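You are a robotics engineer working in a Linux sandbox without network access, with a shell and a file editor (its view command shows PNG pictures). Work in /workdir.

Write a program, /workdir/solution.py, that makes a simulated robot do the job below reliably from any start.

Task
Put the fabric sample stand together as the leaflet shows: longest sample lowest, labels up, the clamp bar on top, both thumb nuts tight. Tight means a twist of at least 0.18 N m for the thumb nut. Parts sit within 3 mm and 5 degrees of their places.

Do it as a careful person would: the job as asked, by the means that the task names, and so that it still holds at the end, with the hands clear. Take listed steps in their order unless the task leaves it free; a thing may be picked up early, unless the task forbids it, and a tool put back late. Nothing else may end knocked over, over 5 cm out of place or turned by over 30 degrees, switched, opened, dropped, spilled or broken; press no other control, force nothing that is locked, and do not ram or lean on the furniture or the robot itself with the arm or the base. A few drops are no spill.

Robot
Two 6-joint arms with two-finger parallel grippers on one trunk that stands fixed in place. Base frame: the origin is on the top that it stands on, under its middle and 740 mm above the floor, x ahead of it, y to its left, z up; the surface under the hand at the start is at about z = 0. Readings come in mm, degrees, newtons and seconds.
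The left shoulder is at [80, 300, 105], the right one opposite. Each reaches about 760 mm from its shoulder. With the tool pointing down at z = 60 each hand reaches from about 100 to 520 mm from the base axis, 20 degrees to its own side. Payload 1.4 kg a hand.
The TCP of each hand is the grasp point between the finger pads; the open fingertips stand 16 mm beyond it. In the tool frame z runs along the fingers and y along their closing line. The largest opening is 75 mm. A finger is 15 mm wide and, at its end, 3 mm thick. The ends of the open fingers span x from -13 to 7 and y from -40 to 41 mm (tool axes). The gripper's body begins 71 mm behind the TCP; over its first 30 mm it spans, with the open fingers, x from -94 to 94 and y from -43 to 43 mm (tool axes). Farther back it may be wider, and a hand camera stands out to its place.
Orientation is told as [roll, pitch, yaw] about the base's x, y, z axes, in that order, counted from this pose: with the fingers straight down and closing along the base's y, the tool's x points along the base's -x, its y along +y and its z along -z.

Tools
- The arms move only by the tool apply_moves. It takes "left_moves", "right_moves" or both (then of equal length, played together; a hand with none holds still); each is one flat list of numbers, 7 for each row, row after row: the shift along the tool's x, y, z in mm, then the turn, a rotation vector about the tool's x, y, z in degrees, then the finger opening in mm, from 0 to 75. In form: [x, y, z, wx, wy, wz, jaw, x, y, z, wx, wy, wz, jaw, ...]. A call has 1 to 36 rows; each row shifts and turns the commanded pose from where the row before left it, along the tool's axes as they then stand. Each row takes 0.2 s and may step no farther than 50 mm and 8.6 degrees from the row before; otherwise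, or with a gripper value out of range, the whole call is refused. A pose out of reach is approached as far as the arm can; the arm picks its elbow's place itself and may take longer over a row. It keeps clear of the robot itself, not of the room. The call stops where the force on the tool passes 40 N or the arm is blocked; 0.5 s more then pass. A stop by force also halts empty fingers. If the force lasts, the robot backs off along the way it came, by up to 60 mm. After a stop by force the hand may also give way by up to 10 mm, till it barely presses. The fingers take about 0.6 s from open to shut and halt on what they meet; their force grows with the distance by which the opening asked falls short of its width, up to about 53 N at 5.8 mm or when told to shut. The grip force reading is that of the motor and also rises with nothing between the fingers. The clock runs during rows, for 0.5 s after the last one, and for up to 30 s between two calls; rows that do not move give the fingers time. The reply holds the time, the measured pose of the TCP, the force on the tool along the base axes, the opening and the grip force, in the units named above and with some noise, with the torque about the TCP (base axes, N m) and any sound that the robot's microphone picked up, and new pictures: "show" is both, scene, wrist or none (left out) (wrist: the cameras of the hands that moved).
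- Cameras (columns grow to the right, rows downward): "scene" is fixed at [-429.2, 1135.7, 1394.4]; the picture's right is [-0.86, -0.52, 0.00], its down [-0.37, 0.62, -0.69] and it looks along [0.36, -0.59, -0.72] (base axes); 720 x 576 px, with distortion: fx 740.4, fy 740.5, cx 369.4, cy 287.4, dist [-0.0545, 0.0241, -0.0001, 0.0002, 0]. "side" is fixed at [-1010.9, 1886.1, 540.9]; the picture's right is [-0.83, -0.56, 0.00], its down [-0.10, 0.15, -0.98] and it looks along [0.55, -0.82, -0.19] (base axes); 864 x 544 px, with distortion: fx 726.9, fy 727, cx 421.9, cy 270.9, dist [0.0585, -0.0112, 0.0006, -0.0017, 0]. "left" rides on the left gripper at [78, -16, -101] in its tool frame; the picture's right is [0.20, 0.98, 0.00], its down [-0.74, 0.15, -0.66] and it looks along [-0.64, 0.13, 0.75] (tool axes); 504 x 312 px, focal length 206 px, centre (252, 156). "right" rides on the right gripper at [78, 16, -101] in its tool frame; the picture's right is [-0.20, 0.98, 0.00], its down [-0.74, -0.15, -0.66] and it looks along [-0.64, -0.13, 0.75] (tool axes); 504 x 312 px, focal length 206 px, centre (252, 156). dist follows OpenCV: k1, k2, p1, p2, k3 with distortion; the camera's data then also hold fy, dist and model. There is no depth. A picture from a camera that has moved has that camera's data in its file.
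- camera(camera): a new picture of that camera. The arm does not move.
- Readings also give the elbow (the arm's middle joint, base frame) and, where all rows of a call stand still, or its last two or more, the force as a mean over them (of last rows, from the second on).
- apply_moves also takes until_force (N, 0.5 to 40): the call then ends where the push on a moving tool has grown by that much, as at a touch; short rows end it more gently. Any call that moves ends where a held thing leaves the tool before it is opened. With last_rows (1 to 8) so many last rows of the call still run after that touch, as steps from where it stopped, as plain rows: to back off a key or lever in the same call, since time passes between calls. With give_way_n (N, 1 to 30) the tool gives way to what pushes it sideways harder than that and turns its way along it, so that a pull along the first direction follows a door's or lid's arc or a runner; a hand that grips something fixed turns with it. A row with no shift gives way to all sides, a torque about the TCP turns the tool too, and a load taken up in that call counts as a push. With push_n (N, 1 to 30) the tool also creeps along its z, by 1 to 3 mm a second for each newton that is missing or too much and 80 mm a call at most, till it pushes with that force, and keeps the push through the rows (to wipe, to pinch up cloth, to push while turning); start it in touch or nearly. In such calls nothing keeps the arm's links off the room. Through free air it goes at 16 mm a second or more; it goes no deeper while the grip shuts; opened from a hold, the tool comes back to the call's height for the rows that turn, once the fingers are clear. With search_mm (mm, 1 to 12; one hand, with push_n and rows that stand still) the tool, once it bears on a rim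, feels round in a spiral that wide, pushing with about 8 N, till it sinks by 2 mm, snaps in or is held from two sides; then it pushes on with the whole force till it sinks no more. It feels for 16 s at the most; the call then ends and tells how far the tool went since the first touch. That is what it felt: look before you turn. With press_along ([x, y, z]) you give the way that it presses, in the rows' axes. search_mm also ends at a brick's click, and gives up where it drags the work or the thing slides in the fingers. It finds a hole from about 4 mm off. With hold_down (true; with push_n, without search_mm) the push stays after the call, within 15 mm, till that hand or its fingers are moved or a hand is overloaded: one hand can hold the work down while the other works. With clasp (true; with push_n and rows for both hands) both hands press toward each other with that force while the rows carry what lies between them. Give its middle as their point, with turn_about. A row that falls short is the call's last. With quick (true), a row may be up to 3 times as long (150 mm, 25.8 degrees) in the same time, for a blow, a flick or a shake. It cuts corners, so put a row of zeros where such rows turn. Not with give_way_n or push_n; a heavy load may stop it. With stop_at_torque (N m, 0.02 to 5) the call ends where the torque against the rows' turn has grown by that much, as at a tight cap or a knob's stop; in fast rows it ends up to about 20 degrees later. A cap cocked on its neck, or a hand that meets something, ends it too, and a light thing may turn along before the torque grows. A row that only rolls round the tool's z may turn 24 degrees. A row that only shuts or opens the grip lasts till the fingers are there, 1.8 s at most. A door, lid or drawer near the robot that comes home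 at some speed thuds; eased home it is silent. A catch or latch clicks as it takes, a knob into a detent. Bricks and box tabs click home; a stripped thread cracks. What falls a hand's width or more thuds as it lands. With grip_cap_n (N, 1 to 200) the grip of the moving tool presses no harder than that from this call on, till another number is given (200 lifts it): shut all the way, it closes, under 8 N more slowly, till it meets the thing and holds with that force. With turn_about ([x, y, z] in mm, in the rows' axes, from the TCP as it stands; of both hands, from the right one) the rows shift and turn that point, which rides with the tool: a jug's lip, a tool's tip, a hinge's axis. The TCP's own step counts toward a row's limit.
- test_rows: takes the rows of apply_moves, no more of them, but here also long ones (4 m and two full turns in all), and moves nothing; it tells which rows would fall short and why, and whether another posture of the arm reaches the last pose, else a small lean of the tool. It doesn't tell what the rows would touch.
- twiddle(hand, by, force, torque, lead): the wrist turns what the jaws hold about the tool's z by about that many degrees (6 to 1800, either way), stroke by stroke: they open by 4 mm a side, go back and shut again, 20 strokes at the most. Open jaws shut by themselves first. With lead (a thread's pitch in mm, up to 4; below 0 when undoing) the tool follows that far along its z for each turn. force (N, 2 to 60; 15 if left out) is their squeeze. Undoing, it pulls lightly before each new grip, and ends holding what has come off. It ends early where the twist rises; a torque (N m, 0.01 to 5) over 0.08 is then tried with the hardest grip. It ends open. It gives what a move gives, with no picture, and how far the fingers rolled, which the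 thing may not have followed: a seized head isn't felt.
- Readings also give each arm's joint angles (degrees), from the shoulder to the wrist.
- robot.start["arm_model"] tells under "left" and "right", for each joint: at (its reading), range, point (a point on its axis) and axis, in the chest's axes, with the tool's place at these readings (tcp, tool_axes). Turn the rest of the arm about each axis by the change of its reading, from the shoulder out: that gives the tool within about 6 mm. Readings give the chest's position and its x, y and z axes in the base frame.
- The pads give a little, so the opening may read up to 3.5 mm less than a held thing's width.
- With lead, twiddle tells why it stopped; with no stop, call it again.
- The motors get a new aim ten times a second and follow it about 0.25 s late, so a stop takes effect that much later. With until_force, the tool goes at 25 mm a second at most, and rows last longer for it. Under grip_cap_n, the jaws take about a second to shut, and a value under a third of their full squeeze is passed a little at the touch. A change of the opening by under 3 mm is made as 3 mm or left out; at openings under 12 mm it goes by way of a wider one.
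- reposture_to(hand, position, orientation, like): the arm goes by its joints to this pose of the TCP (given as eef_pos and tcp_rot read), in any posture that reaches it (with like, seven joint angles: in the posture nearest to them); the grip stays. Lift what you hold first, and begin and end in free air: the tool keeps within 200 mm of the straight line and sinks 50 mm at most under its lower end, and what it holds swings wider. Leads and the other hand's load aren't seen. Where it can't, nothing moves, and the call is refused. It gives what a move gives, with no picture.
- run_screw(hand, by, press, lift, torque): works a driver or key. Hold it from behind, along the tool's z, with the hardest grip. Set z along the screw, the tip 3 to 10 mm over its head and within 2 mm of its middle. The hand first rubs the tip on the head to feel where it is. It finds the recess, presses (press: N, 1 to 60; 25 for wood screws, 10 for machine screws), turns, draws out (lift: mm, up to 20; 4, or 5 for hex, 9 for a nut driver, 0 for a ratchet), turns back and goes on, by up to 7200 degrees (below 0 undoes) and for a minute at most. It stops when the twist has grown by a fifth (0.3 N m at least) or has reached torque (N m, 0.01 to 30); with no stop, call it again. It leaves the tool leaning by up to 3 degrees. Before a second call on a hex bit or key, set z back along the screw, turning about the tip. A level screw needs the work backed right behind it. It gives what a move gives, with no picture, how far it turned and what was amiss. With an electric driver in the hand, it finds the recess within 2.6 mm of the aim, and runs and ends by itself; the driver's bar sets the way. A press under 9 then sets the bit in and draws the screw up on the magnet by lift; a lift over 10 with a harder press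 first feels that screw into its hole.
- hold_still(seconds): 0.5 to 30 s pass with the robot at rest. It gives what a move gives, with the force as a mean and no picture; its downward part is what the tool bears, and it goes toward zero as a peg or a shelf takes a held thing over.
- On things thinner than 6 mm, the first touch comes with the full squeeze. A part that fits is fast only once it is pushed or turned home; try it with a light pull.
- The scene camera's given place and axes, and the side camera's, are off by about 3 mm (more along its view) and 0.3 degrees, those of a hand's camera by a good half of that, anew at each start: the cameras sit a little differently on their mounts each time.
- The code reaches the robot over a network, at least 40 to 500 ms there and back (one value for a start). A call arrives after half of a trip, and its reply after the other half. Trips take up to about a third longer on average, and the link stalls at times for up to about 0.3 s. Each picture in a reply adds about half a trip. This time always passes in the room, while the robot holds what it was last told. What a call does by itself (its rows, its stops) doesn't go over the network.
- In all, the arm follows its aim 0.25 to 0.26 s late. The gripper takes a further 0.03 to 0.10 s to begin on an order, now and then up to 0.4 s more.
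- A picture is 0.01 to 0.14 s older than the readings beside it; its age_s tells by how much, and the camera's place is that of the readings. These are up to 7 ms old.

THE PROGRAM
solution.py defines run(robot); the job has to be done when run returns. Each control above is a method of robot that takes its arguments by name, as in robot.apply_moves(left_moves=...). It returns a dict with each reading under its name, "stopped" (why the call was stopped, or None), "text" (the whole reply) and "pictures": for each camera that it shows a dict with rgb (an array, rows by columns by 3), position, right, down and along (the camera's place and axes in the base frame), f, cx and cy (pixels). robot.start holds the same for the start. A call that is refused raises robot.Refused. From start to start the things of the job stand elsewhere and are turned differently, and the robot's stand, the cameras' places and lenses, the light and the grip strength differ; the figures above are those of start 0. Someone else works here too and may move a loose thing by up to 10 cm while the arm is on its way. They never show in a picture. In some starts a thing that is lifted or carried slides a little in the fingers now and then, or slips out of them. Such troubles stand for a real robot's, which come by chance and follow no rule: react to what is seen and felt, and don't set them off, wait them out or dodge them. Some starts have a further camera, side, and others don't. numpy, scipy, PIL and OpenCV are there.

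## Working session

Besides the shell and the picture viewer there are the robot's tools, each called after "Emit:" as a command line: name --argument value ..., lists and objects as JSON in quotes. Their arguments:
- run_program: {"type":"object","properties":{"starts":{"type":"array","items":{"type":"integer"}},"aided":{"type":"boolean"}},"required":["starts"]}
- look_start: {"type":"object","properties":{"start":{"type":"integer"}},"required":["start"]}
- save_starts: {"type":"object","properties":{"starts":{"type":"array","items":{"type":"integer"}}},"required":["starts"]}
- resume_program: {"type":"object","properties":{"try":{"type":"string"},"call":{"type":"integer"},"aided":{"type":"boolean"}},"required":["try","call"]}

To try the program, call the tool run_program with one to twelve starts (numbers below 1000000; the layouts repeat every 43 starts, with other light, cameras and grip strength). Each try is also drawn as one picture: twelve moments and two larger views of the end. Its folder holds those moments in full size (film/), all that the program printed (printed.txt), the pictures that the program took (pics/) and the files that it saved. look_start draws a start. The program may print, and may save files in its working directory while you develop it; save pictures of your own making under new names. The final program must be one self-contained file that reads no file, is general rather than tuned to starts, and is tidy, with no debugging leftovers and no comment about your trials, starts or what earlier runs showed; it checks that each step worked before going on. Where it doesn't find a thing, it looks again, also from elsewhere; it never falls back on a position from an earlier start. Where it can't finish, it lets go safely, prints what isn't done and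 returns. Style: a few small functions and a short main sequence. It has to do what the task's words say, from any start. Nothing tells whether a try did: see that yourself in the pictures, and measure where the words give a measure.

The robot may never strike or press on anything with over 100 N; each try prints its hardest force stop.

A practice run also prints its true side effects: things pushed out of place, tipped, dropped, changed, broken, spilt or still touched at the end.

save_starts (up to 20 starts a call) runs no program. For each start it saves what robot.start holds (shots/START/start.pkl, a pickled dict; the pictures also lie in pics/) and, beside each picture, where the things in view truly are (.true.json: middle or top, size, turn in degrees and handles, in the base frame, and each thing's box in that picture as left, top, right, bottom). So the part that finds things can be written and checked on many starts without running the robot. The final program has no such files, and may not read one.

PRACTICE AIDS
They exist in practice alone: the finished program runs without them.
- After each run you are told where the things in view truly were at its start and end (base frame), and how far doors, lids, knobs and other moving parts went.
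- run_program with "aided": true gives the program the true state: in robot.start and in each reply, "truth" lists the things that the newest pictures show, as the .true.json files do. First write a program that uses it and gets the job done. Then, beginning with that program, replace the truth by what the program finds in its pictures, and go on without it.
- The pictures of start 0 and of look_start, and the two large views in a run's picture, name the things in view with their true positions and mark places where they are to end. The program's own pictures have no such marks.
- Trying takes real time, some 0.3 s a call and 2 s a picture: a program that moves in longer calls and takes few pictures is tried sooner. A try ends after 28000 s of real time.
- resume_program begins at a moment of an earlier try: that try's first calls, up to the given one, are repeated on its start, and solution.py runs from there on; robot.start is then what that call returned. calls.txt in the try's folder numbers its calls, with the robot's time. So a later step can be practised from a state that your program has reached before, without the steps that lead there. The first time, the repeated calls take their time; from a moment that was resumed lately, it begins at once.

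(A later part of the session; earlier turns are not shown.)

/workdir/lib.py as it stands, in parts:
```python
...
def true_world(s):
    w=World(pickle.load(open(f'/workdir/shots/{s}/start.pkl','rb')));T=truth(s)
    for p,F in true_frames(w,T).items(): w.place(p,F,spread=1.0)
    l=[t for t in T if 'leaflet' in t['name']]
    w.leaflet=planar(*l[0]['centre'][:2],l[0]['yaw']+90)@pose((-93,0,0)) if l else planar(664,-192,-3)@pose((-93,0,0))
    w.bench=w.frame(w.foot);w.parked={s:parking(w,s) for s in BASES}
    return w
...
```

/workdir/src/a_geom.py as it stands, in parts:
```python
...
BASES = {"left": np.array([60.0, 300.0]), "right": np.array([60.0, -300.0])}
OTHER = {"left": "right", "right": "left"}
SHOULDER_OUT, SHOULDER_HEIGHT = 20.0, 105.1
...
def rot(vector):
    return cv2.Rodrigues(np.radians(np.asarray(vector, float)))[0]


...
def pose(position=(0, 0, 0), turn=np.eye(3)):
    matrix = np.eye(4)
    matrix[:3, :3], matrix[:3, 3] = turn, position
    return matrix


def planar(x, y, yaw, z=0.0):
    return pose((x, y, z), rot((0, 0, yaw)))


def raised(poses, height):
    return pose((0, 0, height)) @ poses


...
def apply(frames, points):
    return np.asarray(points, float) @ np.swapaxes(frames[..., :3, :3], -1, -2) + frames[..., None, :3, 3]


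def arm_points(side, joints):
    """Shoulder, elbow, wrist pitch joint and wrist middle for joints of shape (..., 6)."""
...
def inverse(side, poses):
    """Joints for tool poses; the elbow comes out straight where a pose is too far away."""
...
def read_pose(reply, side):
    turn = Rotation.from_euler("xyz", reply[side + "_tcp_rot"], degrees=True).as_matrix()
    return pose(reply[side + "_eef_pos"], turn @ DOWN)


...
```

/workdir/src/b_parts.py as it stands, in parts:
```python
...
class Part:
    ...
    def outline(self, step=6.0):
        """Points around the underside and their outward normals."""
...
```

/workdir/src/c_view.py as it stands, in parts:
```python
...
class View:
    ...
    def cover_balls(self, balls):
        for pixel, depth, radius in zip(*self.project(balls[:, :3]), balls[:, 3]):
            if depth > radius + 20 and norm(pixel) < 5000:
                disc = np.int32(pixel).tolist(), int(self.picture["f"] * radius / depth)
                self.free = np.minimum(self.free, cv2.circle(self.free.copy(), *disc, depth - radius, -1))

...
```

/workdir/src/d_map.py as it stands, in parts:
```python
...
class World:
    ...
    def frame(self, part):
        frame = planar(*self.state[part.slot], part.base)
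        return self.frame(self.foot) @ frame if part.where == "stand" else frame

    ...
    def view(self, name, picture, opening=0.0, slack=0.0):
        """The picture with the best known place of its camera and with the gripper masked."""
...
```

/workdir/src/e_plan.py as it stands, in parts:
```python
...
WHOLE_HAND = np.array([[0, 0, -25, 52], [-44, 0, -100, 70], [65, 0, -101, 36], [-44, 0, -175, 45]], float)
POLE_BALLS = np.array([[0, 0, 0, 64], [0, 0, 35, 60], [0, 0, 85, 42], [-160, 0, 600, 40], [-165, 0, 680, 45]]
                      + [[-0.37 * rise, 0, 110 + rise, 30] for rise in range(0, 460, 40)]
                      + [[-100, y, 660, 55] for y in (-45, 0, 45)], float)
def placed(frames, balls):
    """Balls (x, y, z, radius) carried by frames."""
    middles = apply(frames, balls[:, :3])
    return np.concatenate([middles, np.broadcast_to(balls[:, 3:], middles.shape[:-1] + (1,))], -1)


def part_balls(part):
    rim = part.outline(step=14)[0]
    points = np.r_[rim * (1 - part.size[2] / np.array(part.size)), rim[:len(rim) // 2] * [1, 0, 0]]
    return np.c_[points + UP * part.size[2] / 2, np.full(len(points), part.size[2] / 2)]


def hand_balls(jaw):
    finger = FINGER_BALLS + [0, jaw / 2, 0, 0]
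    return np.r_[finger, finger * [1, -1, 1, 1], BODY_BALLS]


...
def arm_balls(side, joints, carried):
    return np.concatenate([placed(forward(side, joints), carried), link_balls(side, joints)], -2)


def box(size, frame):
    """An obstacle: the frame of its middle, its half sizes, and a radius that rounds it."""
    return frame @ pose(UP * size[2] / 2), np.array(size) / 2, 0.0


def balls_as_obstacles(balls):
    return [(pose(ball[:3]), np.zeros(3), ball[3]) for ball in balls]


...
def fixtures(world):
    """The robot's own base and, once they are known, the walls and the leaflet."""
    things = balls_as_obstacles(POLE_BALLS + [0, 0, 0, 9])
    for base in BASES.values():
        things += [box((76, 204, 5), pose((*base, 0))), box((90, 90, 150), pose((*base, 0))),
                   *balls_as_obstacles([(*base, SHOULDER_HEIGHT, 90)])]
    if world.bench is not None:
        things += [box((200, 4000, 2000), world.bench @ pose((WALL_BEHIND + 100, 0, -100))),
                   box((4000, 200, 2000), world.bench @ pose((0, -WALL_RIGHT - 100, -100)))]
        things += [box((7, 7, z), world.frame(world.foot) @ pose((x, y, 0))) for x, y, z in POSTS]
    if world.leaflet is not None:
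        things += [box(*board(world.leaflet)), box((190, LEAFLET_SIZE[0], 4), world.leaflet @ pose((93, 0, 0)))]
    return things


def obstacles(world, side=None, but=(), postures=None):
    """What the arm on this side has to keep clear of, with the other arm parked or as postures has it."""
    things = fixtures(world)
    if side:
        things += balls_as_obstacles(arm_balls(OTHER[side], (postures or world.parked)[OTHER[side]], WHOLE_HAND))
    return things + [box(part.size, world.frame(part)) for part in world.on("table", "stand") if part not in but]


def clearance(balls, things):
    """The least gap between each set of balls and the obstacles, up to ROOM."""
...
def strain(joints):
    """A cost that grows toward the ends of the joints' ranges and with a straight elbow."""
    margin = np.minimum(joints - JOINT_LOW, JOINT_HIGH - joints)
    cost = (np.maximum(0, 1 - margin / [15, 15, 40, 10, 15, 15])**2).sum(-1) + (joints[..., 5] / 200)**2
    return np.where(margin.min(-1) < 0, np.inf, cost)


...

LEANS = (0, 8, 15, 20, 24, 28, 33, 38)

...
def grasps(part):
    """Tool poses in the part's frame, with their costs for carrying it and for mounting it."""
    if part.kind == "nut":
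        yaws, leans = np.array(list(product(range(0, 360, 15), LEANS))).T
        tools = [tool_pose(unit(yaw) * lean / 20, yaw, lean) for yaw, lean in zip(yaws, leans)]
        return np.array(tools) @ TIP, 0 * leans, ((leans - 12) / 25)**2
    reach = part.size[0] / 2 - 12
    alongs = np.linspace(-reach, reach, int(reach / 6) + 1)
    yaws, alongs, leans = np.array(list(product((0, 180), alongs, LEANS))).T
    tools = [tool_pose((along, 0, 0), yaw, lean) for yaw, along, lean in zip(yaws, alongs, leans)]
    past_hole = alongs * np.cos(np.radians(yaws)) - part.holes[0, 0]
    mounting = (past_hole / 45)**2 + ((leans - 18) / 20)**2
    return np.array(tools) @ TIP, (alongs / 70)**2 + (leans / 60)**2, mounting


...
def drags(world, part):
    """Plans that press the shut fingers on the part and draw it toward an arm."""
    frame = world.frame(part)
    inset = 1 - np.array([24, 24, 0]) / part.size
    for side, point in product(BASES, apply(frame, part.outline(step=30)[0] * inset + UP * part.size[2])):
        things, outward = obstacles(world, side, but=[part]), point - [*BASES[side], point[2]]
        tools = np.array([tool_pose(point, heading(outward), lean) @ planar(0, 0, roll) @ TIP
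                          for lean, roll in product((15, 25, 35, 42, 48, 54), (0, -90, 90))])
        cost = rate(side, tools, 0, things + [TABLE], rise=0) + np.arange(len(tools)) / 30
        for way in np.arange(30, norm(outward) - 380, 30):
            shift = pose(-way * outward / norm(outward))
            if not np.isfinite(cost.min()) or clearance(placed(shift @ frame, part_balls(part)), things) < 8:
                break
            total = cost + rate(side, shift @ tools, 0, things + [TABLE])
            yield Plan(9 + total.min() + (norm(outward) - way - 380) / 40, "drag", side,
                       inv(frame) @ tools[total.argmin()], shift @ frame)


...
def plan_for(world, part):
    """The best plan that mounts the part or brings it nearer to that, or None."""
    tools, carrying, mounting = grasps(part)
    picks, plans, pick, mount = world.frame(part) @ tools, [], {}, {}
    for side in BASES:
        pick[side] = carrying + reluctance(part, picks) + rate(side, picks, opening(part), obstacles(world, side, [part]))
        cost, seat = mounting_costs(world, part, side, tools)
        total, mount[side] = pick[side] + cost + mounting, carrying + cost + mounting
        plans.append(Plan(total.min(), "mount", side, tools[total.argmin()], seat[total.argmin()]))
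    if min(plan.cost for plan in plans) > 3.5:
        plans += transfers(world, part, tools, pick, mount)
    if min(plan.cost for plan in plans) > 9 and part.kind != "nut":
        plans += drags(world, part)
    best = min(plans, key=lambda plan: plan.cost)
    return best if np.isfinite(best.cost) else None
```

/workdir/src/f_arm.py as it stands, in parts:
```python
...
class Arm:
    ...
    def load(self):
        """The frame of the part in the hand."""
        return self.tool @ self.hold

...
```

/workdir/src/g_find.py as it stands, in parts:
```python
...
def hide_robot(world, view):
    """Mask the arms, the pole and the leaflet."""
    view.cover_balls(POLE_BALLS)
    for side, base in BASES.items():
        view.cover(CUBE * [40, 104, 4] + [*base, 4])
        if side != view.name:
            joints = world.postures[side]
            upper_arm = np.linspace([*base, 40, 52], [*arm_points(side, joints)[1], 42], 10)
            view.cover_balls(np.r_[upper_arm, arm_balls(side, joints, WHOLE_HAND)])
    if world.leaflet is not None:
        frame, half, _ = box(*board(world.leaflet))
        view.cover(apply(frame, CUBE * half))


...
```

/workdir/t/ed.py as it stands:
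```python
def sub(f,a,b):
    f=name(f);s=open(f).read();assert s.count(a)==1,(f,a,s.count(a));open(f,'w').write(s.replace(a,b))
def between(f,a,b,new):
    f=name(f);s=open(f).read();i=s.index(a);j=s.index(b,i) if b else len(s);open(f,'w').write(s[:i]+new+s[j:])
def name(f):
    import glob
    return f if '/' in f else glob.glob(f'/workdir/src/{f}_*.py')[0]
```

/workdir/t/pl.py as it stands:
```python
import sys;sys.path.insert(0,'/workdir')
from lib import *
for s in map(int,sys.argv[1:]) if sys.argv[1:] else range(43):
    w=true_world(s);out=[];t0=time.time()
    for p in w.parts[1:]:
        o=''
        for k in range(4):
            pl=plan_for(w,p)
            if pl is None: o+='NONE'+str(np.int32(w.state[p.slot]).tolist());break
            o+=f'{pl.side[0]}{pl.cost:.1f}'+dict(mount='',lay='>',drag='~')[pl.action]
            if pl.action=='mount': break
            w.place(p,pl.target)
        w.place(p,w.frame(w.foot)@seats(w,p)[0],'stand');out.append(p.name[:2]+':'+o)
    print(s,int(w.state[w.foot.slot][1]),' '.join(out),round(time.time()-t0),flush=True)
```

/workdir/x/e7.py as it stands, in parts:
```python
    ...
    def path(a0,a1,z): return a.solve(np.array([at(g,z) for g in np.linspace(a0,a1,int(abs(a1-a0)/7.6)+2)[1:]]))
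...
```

View /workdir/v/m.png

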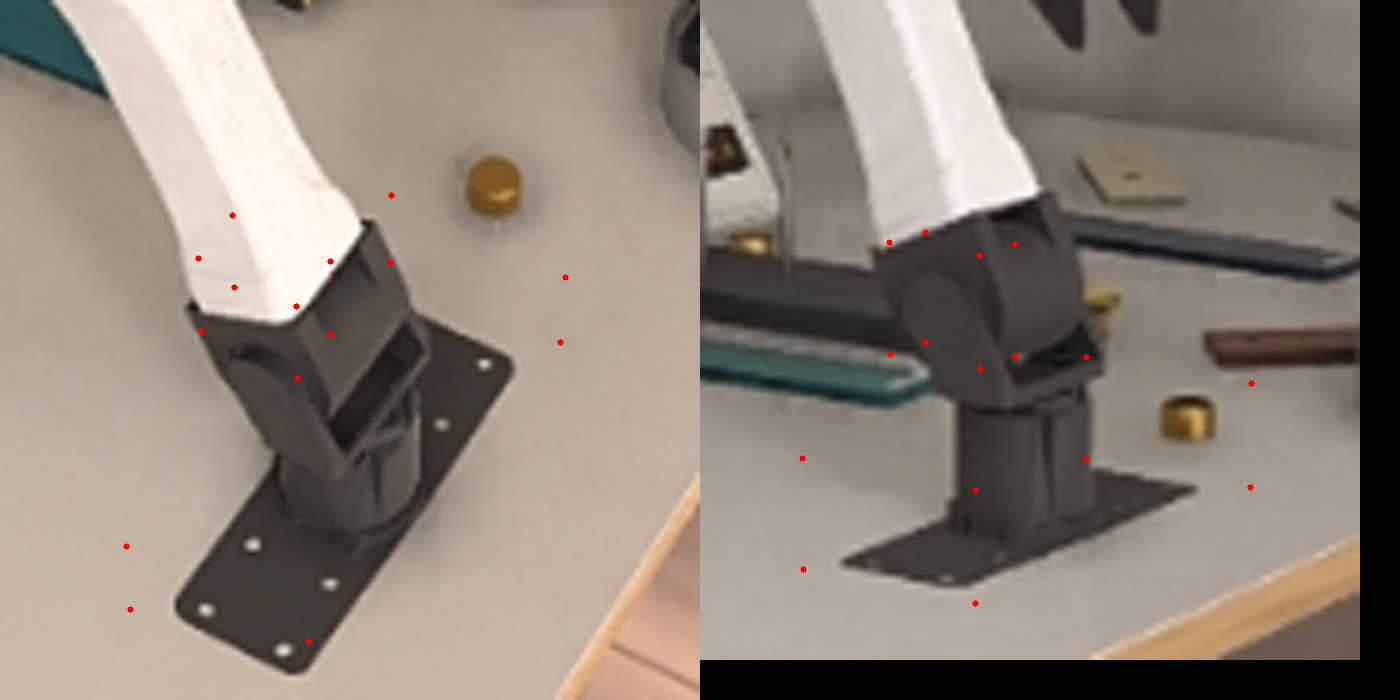

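```bash
cd /workdir && cat t/body.py; python3 t/body.py 029 | cut -c1-330 | head -20; grep -n -B8 -A3 "STOP" runs/029_start249/dbg.txt | cut -c1-260 | head -50; cat t/base.py
```

```text
import sys;sys.path.insert(0,'/workdir')
from lib import *
import re
np.set_printoptions(precision=0)
for d in sorted(glob.glob(f'runs/{sys.argv[1]}*')):
    L=pickle.load(open(d+'/log.pkl','rb'));last=-9
    for i,e in enumerate(L):
        t=e['reply']['text']
        if "robot's body" in t or 'at its end' in t:
            if e['n']-last>2:
                side='left' if 'left_moves' in e['kw'] else 'right';o='left' if side=='right' else 'right'
                r=e['reply'];T=read_pose(r,side);q=inverse(side,T);qo=inverse(o,read_pose(r,o))
                prev=[x for x in L[:i] if side+'_eef_pos' in x['reply']][-1]['reply']
                B=arm_balls(side,q,hand_balls(r[side+'_width']))
                g1=clearance(B,balls_as_obstacles(POLE_BALLS));g2=clearance(B,balls_as_obstacles(arm_balls(o,qo,WHOLE_HAND)))
                g3=clearance(B,[box((90, 90, 150), pose((*b, 0))) for b in BASES.values()])
                print(d[-3:],e['n'],side[0],'rows',len(e['kw'][side+'_moves'])//7,'from',inverse(side,read_pose(prev,side)),'q',q,'tcp',T[:3,3],'gap pole/other/base',round(g1),round(g2),round(g3),re.findall(r'row (\d+)',t)[:1],re.findall(r'short by (.*?) deg',t)[:1])
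            last=e['n']
216 465 r rows 5 from [84. 31. 70. 51. 12. 22.] q [83. 32. 75. 45. 12. 22.] tcp [ 97. 185.  81.] gap pole/other/base 30 30 26 ['2'] ['31.0 mm and 1.0']
216 520 r rows 5 from [83. 31. 70. 51. 12. 22.] q [83. 32. 76. 45. 12. 22.] tcp [100. 185.  81.] gap pole/other/base 30 30 28 ['2'] ['30.0 mm and 2.0']
216 527 l rows 5 from [-80. -40. 135.  77.  22.  62.] q [-79. -41. 146.  67.  23.  61.] tcp [111. 193.  58.] gap pole/other/base 30 30 -1 ['2'] ['8.0 mm and 0.0']
216 588 r rows 5 from [85. 35. 64. 57.  4.  7.] q [85. 35. 68. 51.  4.  7.] tcp [ 96. 187.  88.] gap pole/other/base 30 28 28 ['2'] ['34.0 mm and 1.0']
216 599 r rows 7 from [78. 35. 87. 34. 33. 53.] q [78. 35. 86. 35. 33. 54.] tcp [103. 184.  24.] gap pole/other/base 30 30 25 ['3'] ['8.0 mm and 0.0']
217 243 r rows 5 from [ 30. -35. 132.  64.  12.  34.] q [ 30. -34. 144.  53.  12.  34.] tcp [ 191. -210.   53.] gap pole/other/base 30 30 8 ['2'] ['4.0 mm and 0.0']
219 51 r rows 6 from [80. 44. 63. 73. 20. 90.] q [80. 44. 64. 71. 20. 90.] tcp [124. 154.  32.] gap pole/other/base 30 22 28 ['3'] ['4.0 mm and 0.0']
225 55 r rows 27 from [ 32.  27.  69.  73.  -6. -28.] q [46. 31. 60. 87.  3. 31.] tcp [332. -42. 146.] gap pole/other/base 30 30 30 ['11'] ['10.0 mm and 8.0']
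237 359 r rows 5 from [ -2. -22. 125.  67.   0.  13.] q [ -2. -20. 135.  57.   1.  13.] tcp [ 226. -314.   60.] gap pole/other/base 30 30 8 ['2'] ['9.0 mm and 0.0']
249 129 l rows 6 from [-87. -21. 134.  66.  -1. -37.] q [-86. -21. 133.  67.  -2. -38.] tcp [ 92. 158.  72.] gap pole/other/base 30 30 17 ['6'] []
249 134 l rows 5 from [ -7. -40. 134.  77.  -0.  63.] q [ -7. -35. 140.  71.  -0.  63.] tcp [172. 246.  78.] gap pole/other/base 30 30 11 ['2'] ['28.0 mm and 3.0']
249 137 l rows 25 from [ -7. -45. 135.  76.  -1.  62.] q [-37. -42. 135.  75.  -2.   8.] tcp [132. 230. 106.] gap pole/other/base 30 30 18 ['12'] ['1.0 mm and 8.0']
255 117 r rows 6 from [ 81.  42.  64.  59.  -3. -12.] q [ 81.  42.  67.  56.  -3. -13.] tcp [131. 164.  37.] gap pole/other/base 30 18 6 ['5'] ['5.0 mm and 1.0']
255 125 r rows 6 from [ 82.  35.  78.  51.  -3. -12.] q [ 82.  35.  80.  49.  -2. -12.] tcp [119. 143.  29.] gap pole/other/base 26 30 29 ['5'] ['4.0 mm and 0.0']
255 132 r rows 6 from [ 81.  36.  75.  40.  -6. -11.] q [ 81.  36.  77.  38.  -6. -13.] tcp [144. 196.  51.] gap pole/other/base 30 25 -3 ['4'] ['4.0 mm and 1.0']
54-[111]   tap [-4.3  4.2] [-4.2  3.4 -0.5] hov z 7.9 rot [-0.6  1.2 -0. ] F [-2.1, -1.8, 3.7]
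55-[114]   tap [0. 0.] [ -1.   -0.3 -10.3] hov z 7.8 rot [-1.3  2.3  0.1] F [-1.8, -1.3, 1.2]
56-[114]  threaded right teal sample [-0.4  0.  -0.5] q [27.3 21.9 82.1 65.1  4.9 18. ] load [ 389.5 -146.9   90.4   45.3] [([391.0, -148.0, 94.0], -45.0, 2)]
57-[120]  let go [ 390.6 -147.8   28.7   45.6] [ 389.7 -146.9   27.8   45.1] [([391.0, -148.0, 33.0], -44.0, 1)]
58-[120]   open M [-0.16, 0.23, -0.05] [0.8, 1.1, 3.2] 48.8
59-[122] PLAN t=311 green sample [ 140.   204.3    0.  -127. ] ('lay', 'left', 3.9, array([ 55.2,   0. ,   0. , 180. ]), 0, array([240., -50.,   0.,   0.]))
60-[126]   obs left dcam 0.6 0.1 foot gree red  firs | lost 
61-[128]   obs left dcam 0.8 0.3 foot gree red  | lost 
62:[129] STOP stopped in row 6 (left hand): the force on the tool passed its limit at 42 N (the readings are from after the stop) (hand on the robot's body); the commanded pose is now the measured one left joints allow a turn about the tool's z of: [0.0, -30.0
63-[129] TROUBLE the left arm was stopped
64-[131] PLAN t=328 green sample [ 140.   204.5    0.  -127. ] ('lay', 'left', 4.1, array([-55.2,   0. ,   0. ,  -0. ]), 0, array([190., -75.,   0.,  40.]))
65-[133]   obs left dcam 0.5 0.2 gree | lost 
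66:[134] STOP None left hand out of reach, approached as far as the arm can: row 2 (row 2: the arm would meet the robot's body; short by 28.0 mm and 3.0 degrees) left joints allow a turn about the tool's z of: [70.0, -10.0] stops so far: 1, the hardest at 42 N
67-[134] TROUBLE the left arm was stopped
68-[136] PLAN t=338 green sample [ 140.1  204.6    0.  -127. ] ('lay', 'left', 5.2, array([ -6.1,   0. ,   0. , 180. ]), 0, array([265., -50.,   0.,   0.]))
69:[137] STOP None left hand out of reach, approached as far as the arm can: row 12 (row 12: the arm would meet the robot's body; short by 1.0 mm and 8.0 degrees) left joints allow a turn about the tool's z of: [0.0, -40.0] stops so far: 1, the hardest at 42 N
70-[137] TROUBLE the left arm was stopped
71:[138] STOP None left hand out of reach, approached as far as the arm can: row 6 (row 6: the arm would meet the robot's body; short by 6.0 mm and 7.0 degrees) left joints allow a turn about the tool's z of: [0.0, -60.0] stops so far: 1, the hardest at 42 N
72-[138] TROUBLE the left arm was stopped
73-[140] PLAN t=346 green sample [ 140.1  204.6    0.  -127. ] ('lay', 'left', 5.2, array([ 79.7,   0. ,   0. , 180. ]), 0, array([190., 125.,   0.,  20.]))
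74-[142]   obs left dcam 0.6 0.2 foot gree red  | lost 
import sys;sys.path.insert(0,'/workdir')
from lib import *
import re
out,post=pickle.load(open('runs/030_start216/probe.pkl','rb'));B={0:[],1:[]};OK={0:[],1:[]}
for own,P,t in out:
    m=re.search(r"row (\d+): the arm would meet the robot's body; short by ([\d.]+)",t)
    if m and int(m[1])>5:
        k=int(m[1]);d=P[k-1][:3,3]-P[k][:3,3];B[own].append(pose(d/norm(d)*min(10,float(m[2])))@P[k])
    elif 'short' not in t: OK[own].append(P[-1])
if __name__=='__main__':
  print([len(x) for x in (*B.values(),*OK.values())])
  np.set_printoptions(precision=0)
  ims=[]
  for own in (1,0):
    # hand balls in the frame of the swung base: none may lie inside the housing
    pts=[]
    for T in B[own]+OK[own]:
        q=inverse('left',T);H=placed(T,hand_balls(68));sw=q[0] if own else post['right'][0]
        pts.append(placed(inv(planar(*BASES['left' if own else 'right'],sw)),H))
    pts=np.array(pts);nb=len(B[own])
    from scipy.optimize import minimize
    def gaps(x,pts):
        b=np.abs(pts[...,:3]-[x[0],0,0])-[x[1],x[2],x[3]];return (norm(np.maximum(b,0),axis=-1)+np.minimum(b.max(-1),0)-pts[...,3]-x[4])
    r=minimize(lambda x:np.abs(gaps(x,pts[:nb]).min(1)).mean(),[20,30,30,130,20],method='Powell');g=gaps(r.x,pts[:nb])
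    print(own,r.x,np.percentile(g.min(1),[0,5,25,50,75,95,100]),np.bincount(g.argmin(1)))
    for T,gg,p in sorted(zip(B[own],g,pts),key=lambda r:-r[1].min())[:6]: print('   ',inverse('left',T),gg.min().round(),gg.argmin(),p[gg.argmin()])
    for ax in ((0,1),(0,2)):
        im=np.full((500,500,3),255,np.uint8)
        for k in range(-100,200,50): cv2.line(im,(200+2*k,0),(200+2*k,500),(220,)*3);cv2.line(im,(0,(250 if ax[1]==1 else 480)-2*k),(500,(250 if ax[1]==1 else 480)-2*k),(220,)*3)
        for gg,p in zip(g,pts):
            b=p[gg.argmin()];cv2.circle(im,(int(200+2*b[0]),int((250 if ax[1]==1 else 480)-2*b[ax[1]])),2,(255,0,0) if b[3]==20 else (0,0,255),-1)
        ims.append(im)
  sheet(ims,4)
```

```bash
cd /workdir && export OMP_NUM_THREADS=1 OPENBLAS_NUM_THREADS=1 && cat > t/base3.py <<'E'
import sys;sys.path.insert(0,'/workdir/t')
from base import *
np.set_printoptions(precision=0)
L=pickle.load(open('runs/029_start249/log.pkl','rb'));e=[e for e in L if e.get('n')==129][0];p=[e for e in L if e.get('n')==128][0]
T=read_pose([x for x in L if x.get('n',0)<129 and 'left_eef_pos' in x['reply']][-1]['reply'],'left')
for r in np.reshape(e['kw']['left_moves'],(-1,7)):
    T=T@pose(r[:3],rot(r[3:6]));q=inverse('left',T);print(T[:3,3],q,r[6])
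H=placed(inv(planar(60,300,q[0]))@T,hand_balls(r[6]));print(H[np.argsort(norm(H[:,:2],axis=1)-H[:,3])[:8]])
print(e['reply']['text'][:700])
E
python3 t/base3.py
```

```text
[ 95. 161.  62.] [-86. -21. 136.  65.  -1. -39.] 68.0
[ 84. 159.  61.] [-87. -21. 136.  65.  -4. -41.] 68.0
[ 84. 159.  61.] [-87. -21. 136.  65.  -4. -41.] 68.0
[ 92. 161.  57.] [-86. -20. 137.  63.  -2. -38.] 68.0
[ 93. 162.  52.] [-86. -20. 138.  62.  -1. -37.] 68.0
[ 93. 162.  52.] [-86. -20. 138.  62.  -1. -37.] 68.0
[[ 67.  60. 152.  20.]
 [112. -15.  98.  15.]
 [ 87.  85. 152.  20.]
 [111.  46. 156.  15.]
 [114. -10.  70.   9.]
 [120. -20. 139.  15.]
 [115.  -6.  50.   5.]
 [115.  -3.  38.   2.]]
clock: 262.3
left_eef_pos: [91.5, 158.0, 72.4]
left_tcp_rot: [-0.6, -1.7, -124.6]
left_ft_force: [0.2, -1.0, 9.7]
left_moment: [0.21, 0.29, 0.07]
left_width: 67.0
left_finger_force: 0.1
left_joint angles: [86.5, -21.2, 0.0, 133.4, 66.8, 88.4, -38.1]
left_elbow: [55.2, 375.0, 351.2]
right_eef_pos: [299.8, -301.8, 136.9]
right_tcp_rot: [0.3, -23.1, 0.6]
right_ft_force: [0.2, -0.2, 0.2]
right_moment: [-0.05, 0.02, 0.0]
right_width: 70.0
right_finger_force: 0.1
right_joint angles: [-0.8, -18.8, 0.0, 118.0, 57.8, 89.2, -1.3]
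right_elbow: [-5.1, -299.1, 355.0]
left joints allow a turn about the tool's z of: [0.0, -30.0]
chest position: [0.0, -0.1, 105.0]
chest axes: [[1.0, 0.0, 0.0], [0.0, 1.0, 0.
```

```bash
cd /workdir && export OMP_NUM_THREADS=1 OPENBLAS_NUM_THREADS=1 && cat > t/base4.py <<'E'
import sys;sys.path.insert(0,'/workdir/t')
from base import *
np.set_printoptions(precision=0)
def things(base,m,r,z,ru,zu): return [box((92+2*m,226+2*m,58+m),pose((*base,0))),*balls_as_obstacles([(*base,z,r),(*base,zu,ru)])]
for m,r,z,ru,zu in ((0,70,100,0,0),(0,75,100,0,0),(4,75,100,0,0),(4,80,100,0,0),(4,80,100,45,170),(4,85,100,0,0),(4,80,110,0,0),(6,80,105,50,170),(6,90,105,0,0)):
    o=[]
    for own in (1,0):
        g=clearance(placed(np.array(B[own]),hand_balls(68)),things(BASES['left' if own else 'right'],m,r,z,ru,zu))
        o.append(np.percentile(g,[0,5,25,50,75,90,95,100]))
    print(m,r,z,ru,zu,*o)
E
python3 t/base4.py
```

```text
0 70 100 0 0 [-51. -32. -12.  -5.  -0.   3.   5.  16.] [-16. -15.  -9.  -5.  -0.   6.   8.  30.]
0 75 100 0 0 [-56. -37. -13.  -8.  -4.  -1.   1.  11.] [-21. -15. -10.  -5.  -0.   4.   7.  30.]
4 75 100 0 0 [-56. -37. -16.  -9.  -5.  -2.  -0.  11.] [-21. -19. -14.  -9.  -4.   1.   3.  30.]
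4 80 100 0 0 [-61. -42. -18. -13.  -9.  -5.  -4.   6.] [-26. -19. -15. -10.  -5.  -1.   2.  30.]
4 80 100 45 170 [-61. -42. -19. -14.  -9.  -6.  -4.   3.] [-26. -19. -15. -10.  -5.  -1.   2.  30.]
4 85 100 0 0 [-66. -47. -22. -17. -12.  -9.  -5.   1.] [-31. -23. -16. -11.  -8.  -4.  -0.  30.]
4 80 110 0 0 [-68. -44. -20. -15. -10.  -5.  -4.   3.] [-27. -21. -15. -10.  -6.  -1.   1.  30.]
6 80 105 50 170 [-65. -44. -20. -15. -10.  -6.  -5.   1.] [-27. -21. -17. -11.  -7.  -2.   1.  30.]
6 90 105 0 0 [-75. -54. -28. -22. -16. -12.  -9.  -1.] [-37. -30. -20. -15. -11.  -6.  -5.  30.]
```

```bash
cd /workdir && export OMP_NUM_THREADS=1 OPENBLAS_NUM_THREADS=1 && python3 - <<'E'
import sys;sys.path.insert(0,'t')
from ed import *
sub('e','''        things += [box((76, 204, 5), pose((*base, 0))), box((90, 90, 150), pose((*base, 0))),
                   *balls_as_obstacles([(*base, SHOULDER_HEIGHT, 90)])]''','''        things += [box((100, 234, 62), pose((*base, 0))), *balls_as_obstacles([(*base, 100, 80), (*base, 170, 45)])]''')
sub('e','LEANS = (0, 8, 15, 20, 24, 28, 33, 38)','LEANS = (-16, -8, 0, 8, 15, 20, 24, 28, 33, 38)')
E
(python3 t/pl.py 14 26 28 > /tmp/a.txt &  python3 t/pl.py 37 38 1 > /tmp/b.txt; wait); cat /tmp/a.txt /tmp/b.txt
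```

```text
14 -180 na:r0.5 te:r0.5 gr:r2.3 ye:r0.2 re:l2.7>r0.1 be:r0.3 gr:r3.4>r0.4 cl:r2.9>r0.3 fi:r0.5 se:r0.0 7
26 -180 na:r0.4 te:r0.7 gr:l2.9>r0.2 ye:r0.2 re:r0.3 be:r0.2 gr:r1.5 cl:r3.7>r0.3 fi:r0.5 se:r0.3 4
28 -180 na:r3.5>r0.6 te:r0.4 gr:r1.5 ye:r0.8 re:l2.9>r0.2 be:r0.3 gr:r3.3>r0.4 cl:r2.9>r0.3 fi:r0.0 se:r0.3 9
37 20 na:r0.8 te:l0.5 gr:l3.3>r0.7 ye:r0.7 re:l0.4 be:r2.9>l0.4 gr:r1.3 cl:l0.6 fi:l0.5 se:NONE[127, 241, 79] 6
38 -80 na:r0.5 te:r0.5 gr:l3.0>r0.3 ye:r3.3>r0.5 re:l1.9 be:r0.3 gr:r3.0>r0.3 cl:r3.4 fi:l1.2 se:l0.7 6
1 -30 na:r0.6 te:r0.6 gr:l1.0 ye:r3.3>l0.8 re:l0.8 be:r3.0>r0.4 gr:r3.5>l0.9 cl:r0.8 fi:r2.0 se:l0.5 9
```

```bash
cd /workdir && export OMP_NUM_THREADS=1 OPENBLAS_NUM_THREADS=1 && cat > t/n37.py <<'E'
import sys;sys.path.insert(0,'/workdir')
from lib import *
w=true_world(37);p=w.parts[-1];tools,_,_=grasps(p);P=w.frame(p)@tools
np.set_printoptions(precision=0)
for jaw in (44.6,38):
  for side in BASES:
    q=inverse(side,P);c=strain(q)+strain(inverse(side,raised(P,20)));ok=np.flatnonzero(np.isfinite(c))
    th=obstacles(w,side,[p]);B=arm_balls(side,q[ok],hand_balls(jaw));g=clearance(B,th)
    for i in np.argsort(-g)[:5]:
        gs=[clearance(B[i],[t]) for t in th];k=np.argmin(gs);b=np.argmin([clearance(B[i][j:j+1],[th[k]]) for j in range(B.shape[1])])
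        print(jaw,side,q[ok[i]],round(c[ok[i]],1),round(g[i],1),'lean',round(np.degrees(np.arccos(-P[ok[i],2,2]))),th[k][0][:3,3],th[k][1:],B[i][b])
E
python3 t/n37.py
```

```text
44.6 left [ -3. -18. 150.  60. -10.  36.] 0.8 -22.4 lean 16 [ 60. 300. 100.] (array([0., 0., 0.]), 80) [132. 303.  95.  15.]
44.6 left [-79. -18. 150.  60.   9. -36.] 0.8 -28.9 lean 16 [ 60. 300.  31.] (array([ 50., 117.,  31.]), 0.0) [ 90. 234.  29.   9.]
44.6 left [-11. -14. 148.  60.  -8.  29.] 0.6 -29.7 lean 16 [ 60. 300. 100.] (array([0., 0., 0.]), 80) [ 81. 242. 134.  20.]
44.6 left [-72. -14. 148.  60.   8. -28.] 0.6 -30.1 lean 16 [ 60. 300. 100.] (array([0., 0., 0.]), 80) [120. 287. 134.  20.]
44.6 left [-16. -24. 151.  60.  -5.  34.] 0.8 -30.7 lean 8 [ 60. 300. 100.] (array([0., 0., 0.]), 80) [ 64. 236. 127.  20.]
44.6 right [76. 53. 56. 52. 33. 57.] 0.3 -8.0 lean 38 [ 60. 300.  31.] (array([ 50., 117.,  31.]), 0.0) [117. 202.  62.  15.]
44.6 right [77. 56. 48. 58. 29. 57.] 0.7 -15.6 lean 33 [ 60. 300. 100.] (array([0., 0., 0.]), 80) [136. 287. 110.  13.]
44.6 right [77. 46. 70. 36. 27. 40.] 0.1 -17.8 lean 38 [ 60. 300. 100.] (array([0., 0., 0.]), 80) [ 86. 230. 111.  13.]
44.6 right [79. 61. 38. 66. 24. 57.] 1.4 -23.5 lean 28 [ 60. 300. 100.] (array([0., 0., 0.]), 80) [129. 293. 107.  13.]
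44.6 right [78. 49. 62. 44. 23. 41.] 0.1 -27.0 lean 33 [ 60. 300. 100.] (array([0., 0., 0.]), 80) [ 80. 238. 110.  13.]
38 left [ -3. -18. 150.  60. -10.  36.] 0.8 -22.4 lean 16 [ 60. 300. 100.] (array([0., 0., 0.]), 80) [132. 303.  95.  15.]
38 left [-79. -18. 150.  60.   9. -36.] 0.8 -25.9 lean 16 [ 60. 300.  31.] (array([ 50., 117.,  31.]), 0.0) [ 93. 233.  29.   9.]
38 left [-11. -14. 148.  60.  -8.  29.] 0.6 -29.7 lean 16 [ 60. 300. 100.] (array([0., 0., 0.]), 80) [ 81. 242. 134.  20.]
38 left [-72. -14. 148.  60.   8. -28.] 0.6 -30.1 lean 16 [ 60. 300. 100.] (array([0., 0., 0.]), 80) [120. 287. 134.  20.]
38 left [-16. -24. 151.  60.  -5.  34.] 0.8 -30.7 lean 8 [ 60. 300. 100.] (array([0., 0., 0.]), 80) [ 64. 236. 127.  20.]
38 right [76. 53. 56. 52. 33. 57.] 0.3 -8.7 lean 38 [ 60. 300. 100.] (array([0., 0., 0.]), 80) [141. 278. 111.  13.]
38 right [77. 56. 48. 58. 29. 57.] 0.7 -17.2 lean 33 [ 60. 300. 100.] (array([0., 0., 0.]), 80) [134. 284. 110.  13.]
38 right [77. 46. 70. 36. 27. 40.] 0.1 -18.5 lean 38 [ 60. 300. 100.] (array([0., 0., 0.]), 80) [ 88. 232. 111.  13.]
38 right [79. 61. 38. 66. 24. 57.] 1.4 -25.3 lean 28 [ 60. 300. 100.] (array([0., 0., 0.]), 80) [127. 290. 107.  13.]
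38 right [78. 49. 62. 44. 23. 41.] 0.1 -27.8 lean 33 [ 60. 300. 100.] (array([0., 0., 0.]), 80) [ 83. 240. 110.  13.]
```

```bash
cd /workdir && export OMP_NUM_THREADS=1 OPENBLAS_NUM_THREADS=1 && sed -i 's/^w=true_world(37)/import lib;lib.LEANS=(-24,-16,-8,0,8,15,20,24,28,33,38,41,44)\nw=true_world(37)/' t/n37.py && python3 t/n37.py | grep right; python3 - <<'E'
import sys;sys.path.insert(0,'/workdir')
from lib import *
# all parts' nearest approach to a base box
for s in range(43):
    w=true_world(s)
    for p in w.parts[1:]:
        P=apply(w.frame(p),p.outline()[0])
        for b in BASES.values():
            d=norm(np.maximum(abs(P[:,:2]-b)-[38,102],0),axis=1).min()
            if d<35 and p.kind=='nut' or d<12: print(s,p.name,w.state[p.slot].round(),round(d))
E
```

```text
44.6 right [74. 50. 64. 44. 39. 57.] 0.2 -6.1 lean 44 [ 60. 300.  31.] (array([ 50., 117.,  31.]), 0.0) [106. 228.   8.   2.]
44.6 right [75. 52. 60. 48. 36. 57.] 0.2 -6.3 lean 41 [ 60. 300.  31.] (array([ 50., 117.,  31.]), 0.0) [106. 228.   7.   2.]
44.6 right [76. 53. 56. 52. 33. 57.] 0.3 -8.0 lean 38 [ 60. 300.  31.] (array([ 50., 117.,  31.]), 0.0) [117. 202.  62.  15.]
44.6 right [76. 43. 79. 26. 31. 39.] 0.1 -14.5 lean 44 [ 60. 300.  31.] (array([ 50., 117.,  31.]), 0.0) [111. 201.  59.  15.]
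44.6 right [77. 56. 48. 58. 29. 57.] 0.7 -15.6 lean 33 [ 60. 300. 100.] (array([0., 0., 0.]), 80) [136. 287. 110.  13.]
38 right [74. 50. 64. 44. 39. 57.] 0.2 -3.9 lean 44 [ 60. 300.  31.] (array([ 50., 117.,  31.]), 0.0) [108. 230.   8.   2.]
38 right [75. 52. 60. 48. 36. 57.] 0.2 -4.1 lean 41 [ 60. 300.  31.] (array([ 50., 117.,  31.]), 0.0) [108. 230.   7.   2.]
38 right [76. 53. 56. 52. 33. 57.] 0.3 -8.7 lean 38 [ 60. 300. 100.] (array([0., 0., 0.]), 80) [141. 278. 111.  13.]
38 right [76. 43. 79. 26. 31. 39.] 0.1 -11.7 lean 44 [ 60. 300.  31.] (array([ 50., 117.,  31.]), 0.0) [113. 202.  59.  15.]
38 right [76. 44. 75. 31. 29. 40.] 0.1 -13.4 lean 41 [ 60. 300.  31.] (array([ 50., 117.,  31.]), 0.0) [112. 205.  60.  15.]
1 first thumb nut [102. 182. -99.] 4
4 teal sample [136. 149. 169.] 3
14 grey sample [ 125. -422.   82.] 5
24 clamp bar [ 159. -180. -179.] 10
34 green sample [ 141.  204. -127.] 6
37 second thumb nut [127. 241.  79.] 17
42 first thumb nut [133. 194. -95.] 23
```

```bash
cd /workdir && export OMP_NUM_THREADS=1 OPENBLAS_NUM_THREADS=1 && python3 - <<'E'
import sys;sys.path.insert(0,'t')
from ed import *
sub('e','product(range(0, 360, 15), LEANS))).T','product(np.arange(0, 360, 7.5), (*LEANS, 43)))).T')
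sub('e','box((100, 234, 62)','box((92, 230, 62)')
E
sed -i 's/^import lib;lib.LEANS.*$//' t/n37.py; python3 t/n37.py | grep right; python3 t/pl.py 37
```

```text
44.6 right [74. 51. 62. 45. 38. 57.] 0.2 -2.2 lean 43 [ 60. 300.  31.] (array([ 46., 115.,  31.]), 0.0) [106. 228.   8.   2.]
44.6 right [74. 56. 51. 57. 41. 67.] 0.6 -3.8 lean 43 [ 60. 300. 100.] (array([0., 0., 0.]), 80) [145. 277. 112.  13.]
44.6 right [75. 46. 71. 36. 35. 48.] 0.1 -5.7 lean 43 [ 60. 300.  31.] (array([ 46., 115.,  31.]), 0.0) [115. 199.  60.  15.]
44.6 right [76. 53. 56. 52. 33. 57.] 0.3 -7.3 lean 38 [ 60. 300. 100.] (array([0., 0., 0.]), 80) [143. 281. 111.  13.]
44.6 right [76. 43. 77. 28. 31. 39.] 0.1 -11.0 lean 43 [ 60. 300.  31.] (array([ 46., 115.,  31.]), 0.0) [110. 201.  60.  15.]
38 right [74. 51. 62. 45. 38. 57.] 0.2 -0.1 lean 43 [ 60. 300. 100.] (array([0., 0., 0.]), 80) [148. 272. 112.  13.]
38 right [75. 46. 71. 36. 35. 48.] 0.1 -4.4 lean 43 [ 60. 300. 100.] (array([0., 0., 0.]), 80) [ 96. 220. 112.  13.]
38 right [74. 56. 51. 57. 41. 67.] 0.6 -4.8 lean 43 [ 60. 300. 100.] (array([0., 0., 0.]), 80) [144. 274. 112.  13.]
38 right [76. 53. 56. 52. 33. 57.] 0.3 -8.7 lean 38 [ 60. 300. 100.] (array([0., 0., 0.]), 80) [141. 278. 111.  13.]
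38 right [76. 43. 77. 28. 31. 39.] 0.1 -9.2 lean 43 [ 60. 300. 100.] (array([0., 0., 0.]), 80) [ 94. 224. 112.  13.]
37 20 na:r0.8 te:l0.5 gr:l3.3>r0.7 ye:r0.7 re:l0.4 be:r2.9>l0.4 gr:r1.3 cl:l0.6 fi:l0.5 se:NONE[127, 241, 79] 5
```

```bash
cd /workdir && export OMP_NUM_THREADS=1 OPENBLAS_NUM_THREADS=1 && python3 - <<'E'
import sys;sys.path.insert(0,'t')
from ed import *
between('e','    things = balls_as_obstacles(POLE_BALLS + [0, 0, 0, 9])','    if world.bench is not None','''    things = balls_as_obstacles(POLE_BALLS + [0, 0, 0, 9])
    things += [box((92, 230, 62), pose((*base, 0))) for base in BASES.values()]
''')
sub('e','''        things += balls_as_obstacles(arm_balls(OTHER[side], (postures or world.parked)[OTHER[side]], WHOLE_HAND))
''','''        own_shoulder = [[*BASES[side], 100, 80], [*BASES[side], 170, 45]]
        things += balls_as_obstacles(np.r_[own_shoulder, whole_arm(OTHER[side], (postures or world.parked)[OTHER[side]])])
''')
sub('e','''def box(size, frame):''','''def whole_arm(side, joints):
    shoulder, elbow = arm_points(side, joints)[:2]
    return np.r_[np.linspace([*shoulder, 56], [*elbow, 38], 7), arm_balls(side, joints, WHOLE_HAND)]


def box(size, frame):''')
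sub('g','''            joints = world.postures[side]
            upper_arm = np.linspace([*base, 40, 52], [*arm_points(side, joints)[1], 42], 10)
            view.cover_balls(np.r_[upper_arm, arm_balls(side, joints, WHOLE_HAND)])
''','''            view.cover_balls(np.r_[[[*base, 40, 50]], whole_arm(side, world.postures[side])])
''')
sub('e','product(np.arange(0, 360, 7.5), (*LEANS, 43)))).T','product(np.arange(0, 360, 7.5), (*LEANS, 43)))).T')
E
python3 t/n37.py | grep right; python3 t/pl.py 37
```

```text
44.6 right [74. 56. 51. 57. 41. 67.] 0.6 -0.3 lean 43 [ 60. 300.  31.] (array([ 46., 115.,  31.]), 0.0) [108. 225.   8.   2.]
44.6 right [75. 59. 45. 62. 36. 67.] 0.9 -0.6 lean 38 [ 60. 300.  31.] (array([ 46., 115.,  31.]), 0.0) [107. 225.   7.   2.]
44.6 right [74. 51. 62. 45. 38. 57.] 0.2 -2.2 lean 43 [ 60. 300.  31.] (array([ 46., 115.,  31.]), 0.0) [106. 228.   8.   2.]
44.6 right [76. 53. 56. 52. 33. 57.] 0.3 -4.0 lean 38 [ 60. 300.  31.] (array([ 46., 115.,  31.]), 0.0) [117. 202.  62.  15.]
44.6 right [77. 62. 37. 68. 31. 66.] 1.6 -5.6 lean 33 [ 73. 315. 105.] (array([0., 0., 0.]), np.float64(56.0)) [130. 288. 110.  13.]
38 right [74. 56. 51. 57. 41. 67.] 0.6 1.5 lean 43 [ 60. 300.  31.] (array([ 46., 115.,  31.]), 0.0) [110. 228.   8.   2.]
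38 right [75. 59. 45. 62. 36. 67.] 0.9 1.2 lean 38 [ 60. 300.  31.] (array([ 46., 115.,  31.]), 0.0) [109. 228.   7.   2.]
38 right [74. 51. 62. 45. 38. 57.] 0.2 -0.0 lean 43 [ 60. 300.  31.] (array([ 46., 115.,  31.]), 0.0) [108. 230.   8.   2.]
38 right [76. 53. 56. 52. 33. 57.] 0.3 -1.8 lean 38 [ 60. 300.  31.] (array([ 46., 115.,  31.]), 0.0) [119. 204.  62.  15.]
38 right [75. 46. 71. 36. 35. 48.] 0.1 -3.2 lean 43 [ 60. 300.  31.] (array([ 46., 115.,  31.]), 0.0) [118. 202.  60.  15.]
37 20 na:r0.8 te:l0.5 gr:l3.3>r0.7 ye:r0.7 re:l0.4 be:r2.9>l0.4 gr:r1.3 cl:l0.6 fi:l0.5 se:NONE[127, 241, 79] 7
```

```bash
cd /workdir && export OMP_NUM_THREADS=1 OPENBLAS_NUM_THREADS=1 && python3 - <<'E'
import sys;sys.path.insert(0,'t')
from ed import *
sub('e','> 9 and part.kind != "nut":','> 9:')
sub('e','product(np.arange(0, 360, 7.5), (*LEANS, 43)))).T','product(range(0, 360, 15), LEANS))).T')
sub('e','part.outline(step=30)[0] * inset','part.outline(step=30)[0] * inset') 
E
python3 t/pl.py 37; cat > t/n37b.py <<'E'
import sys;sys.path.insert(0,'/workdir')
from lib import *
w=true_world(37);p=w.parts[-1]
pl=sorted(drags(w,p),key=lambda x:x.cost)
for x in pl[:3]: print(x.cost,x.side,x.target[:2,3],inverse(x.side,w.frame(p)@x.grasp))
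print(clearance(placed(w.frame(p),part_balls(p)),obstacles(w,'right',[p])))
E
python3 t/n37b.py
```

```text
37 20 na:r0.8 te:l0.5 gr:l3.3>r0.7 ye:r0.7 re:l0.4 be:r2.9>l0.4 gr:r1.3 cl:l0.6 fi:l0.5 se:NONE[127, 241, 79] 7
8.093535794538166
```

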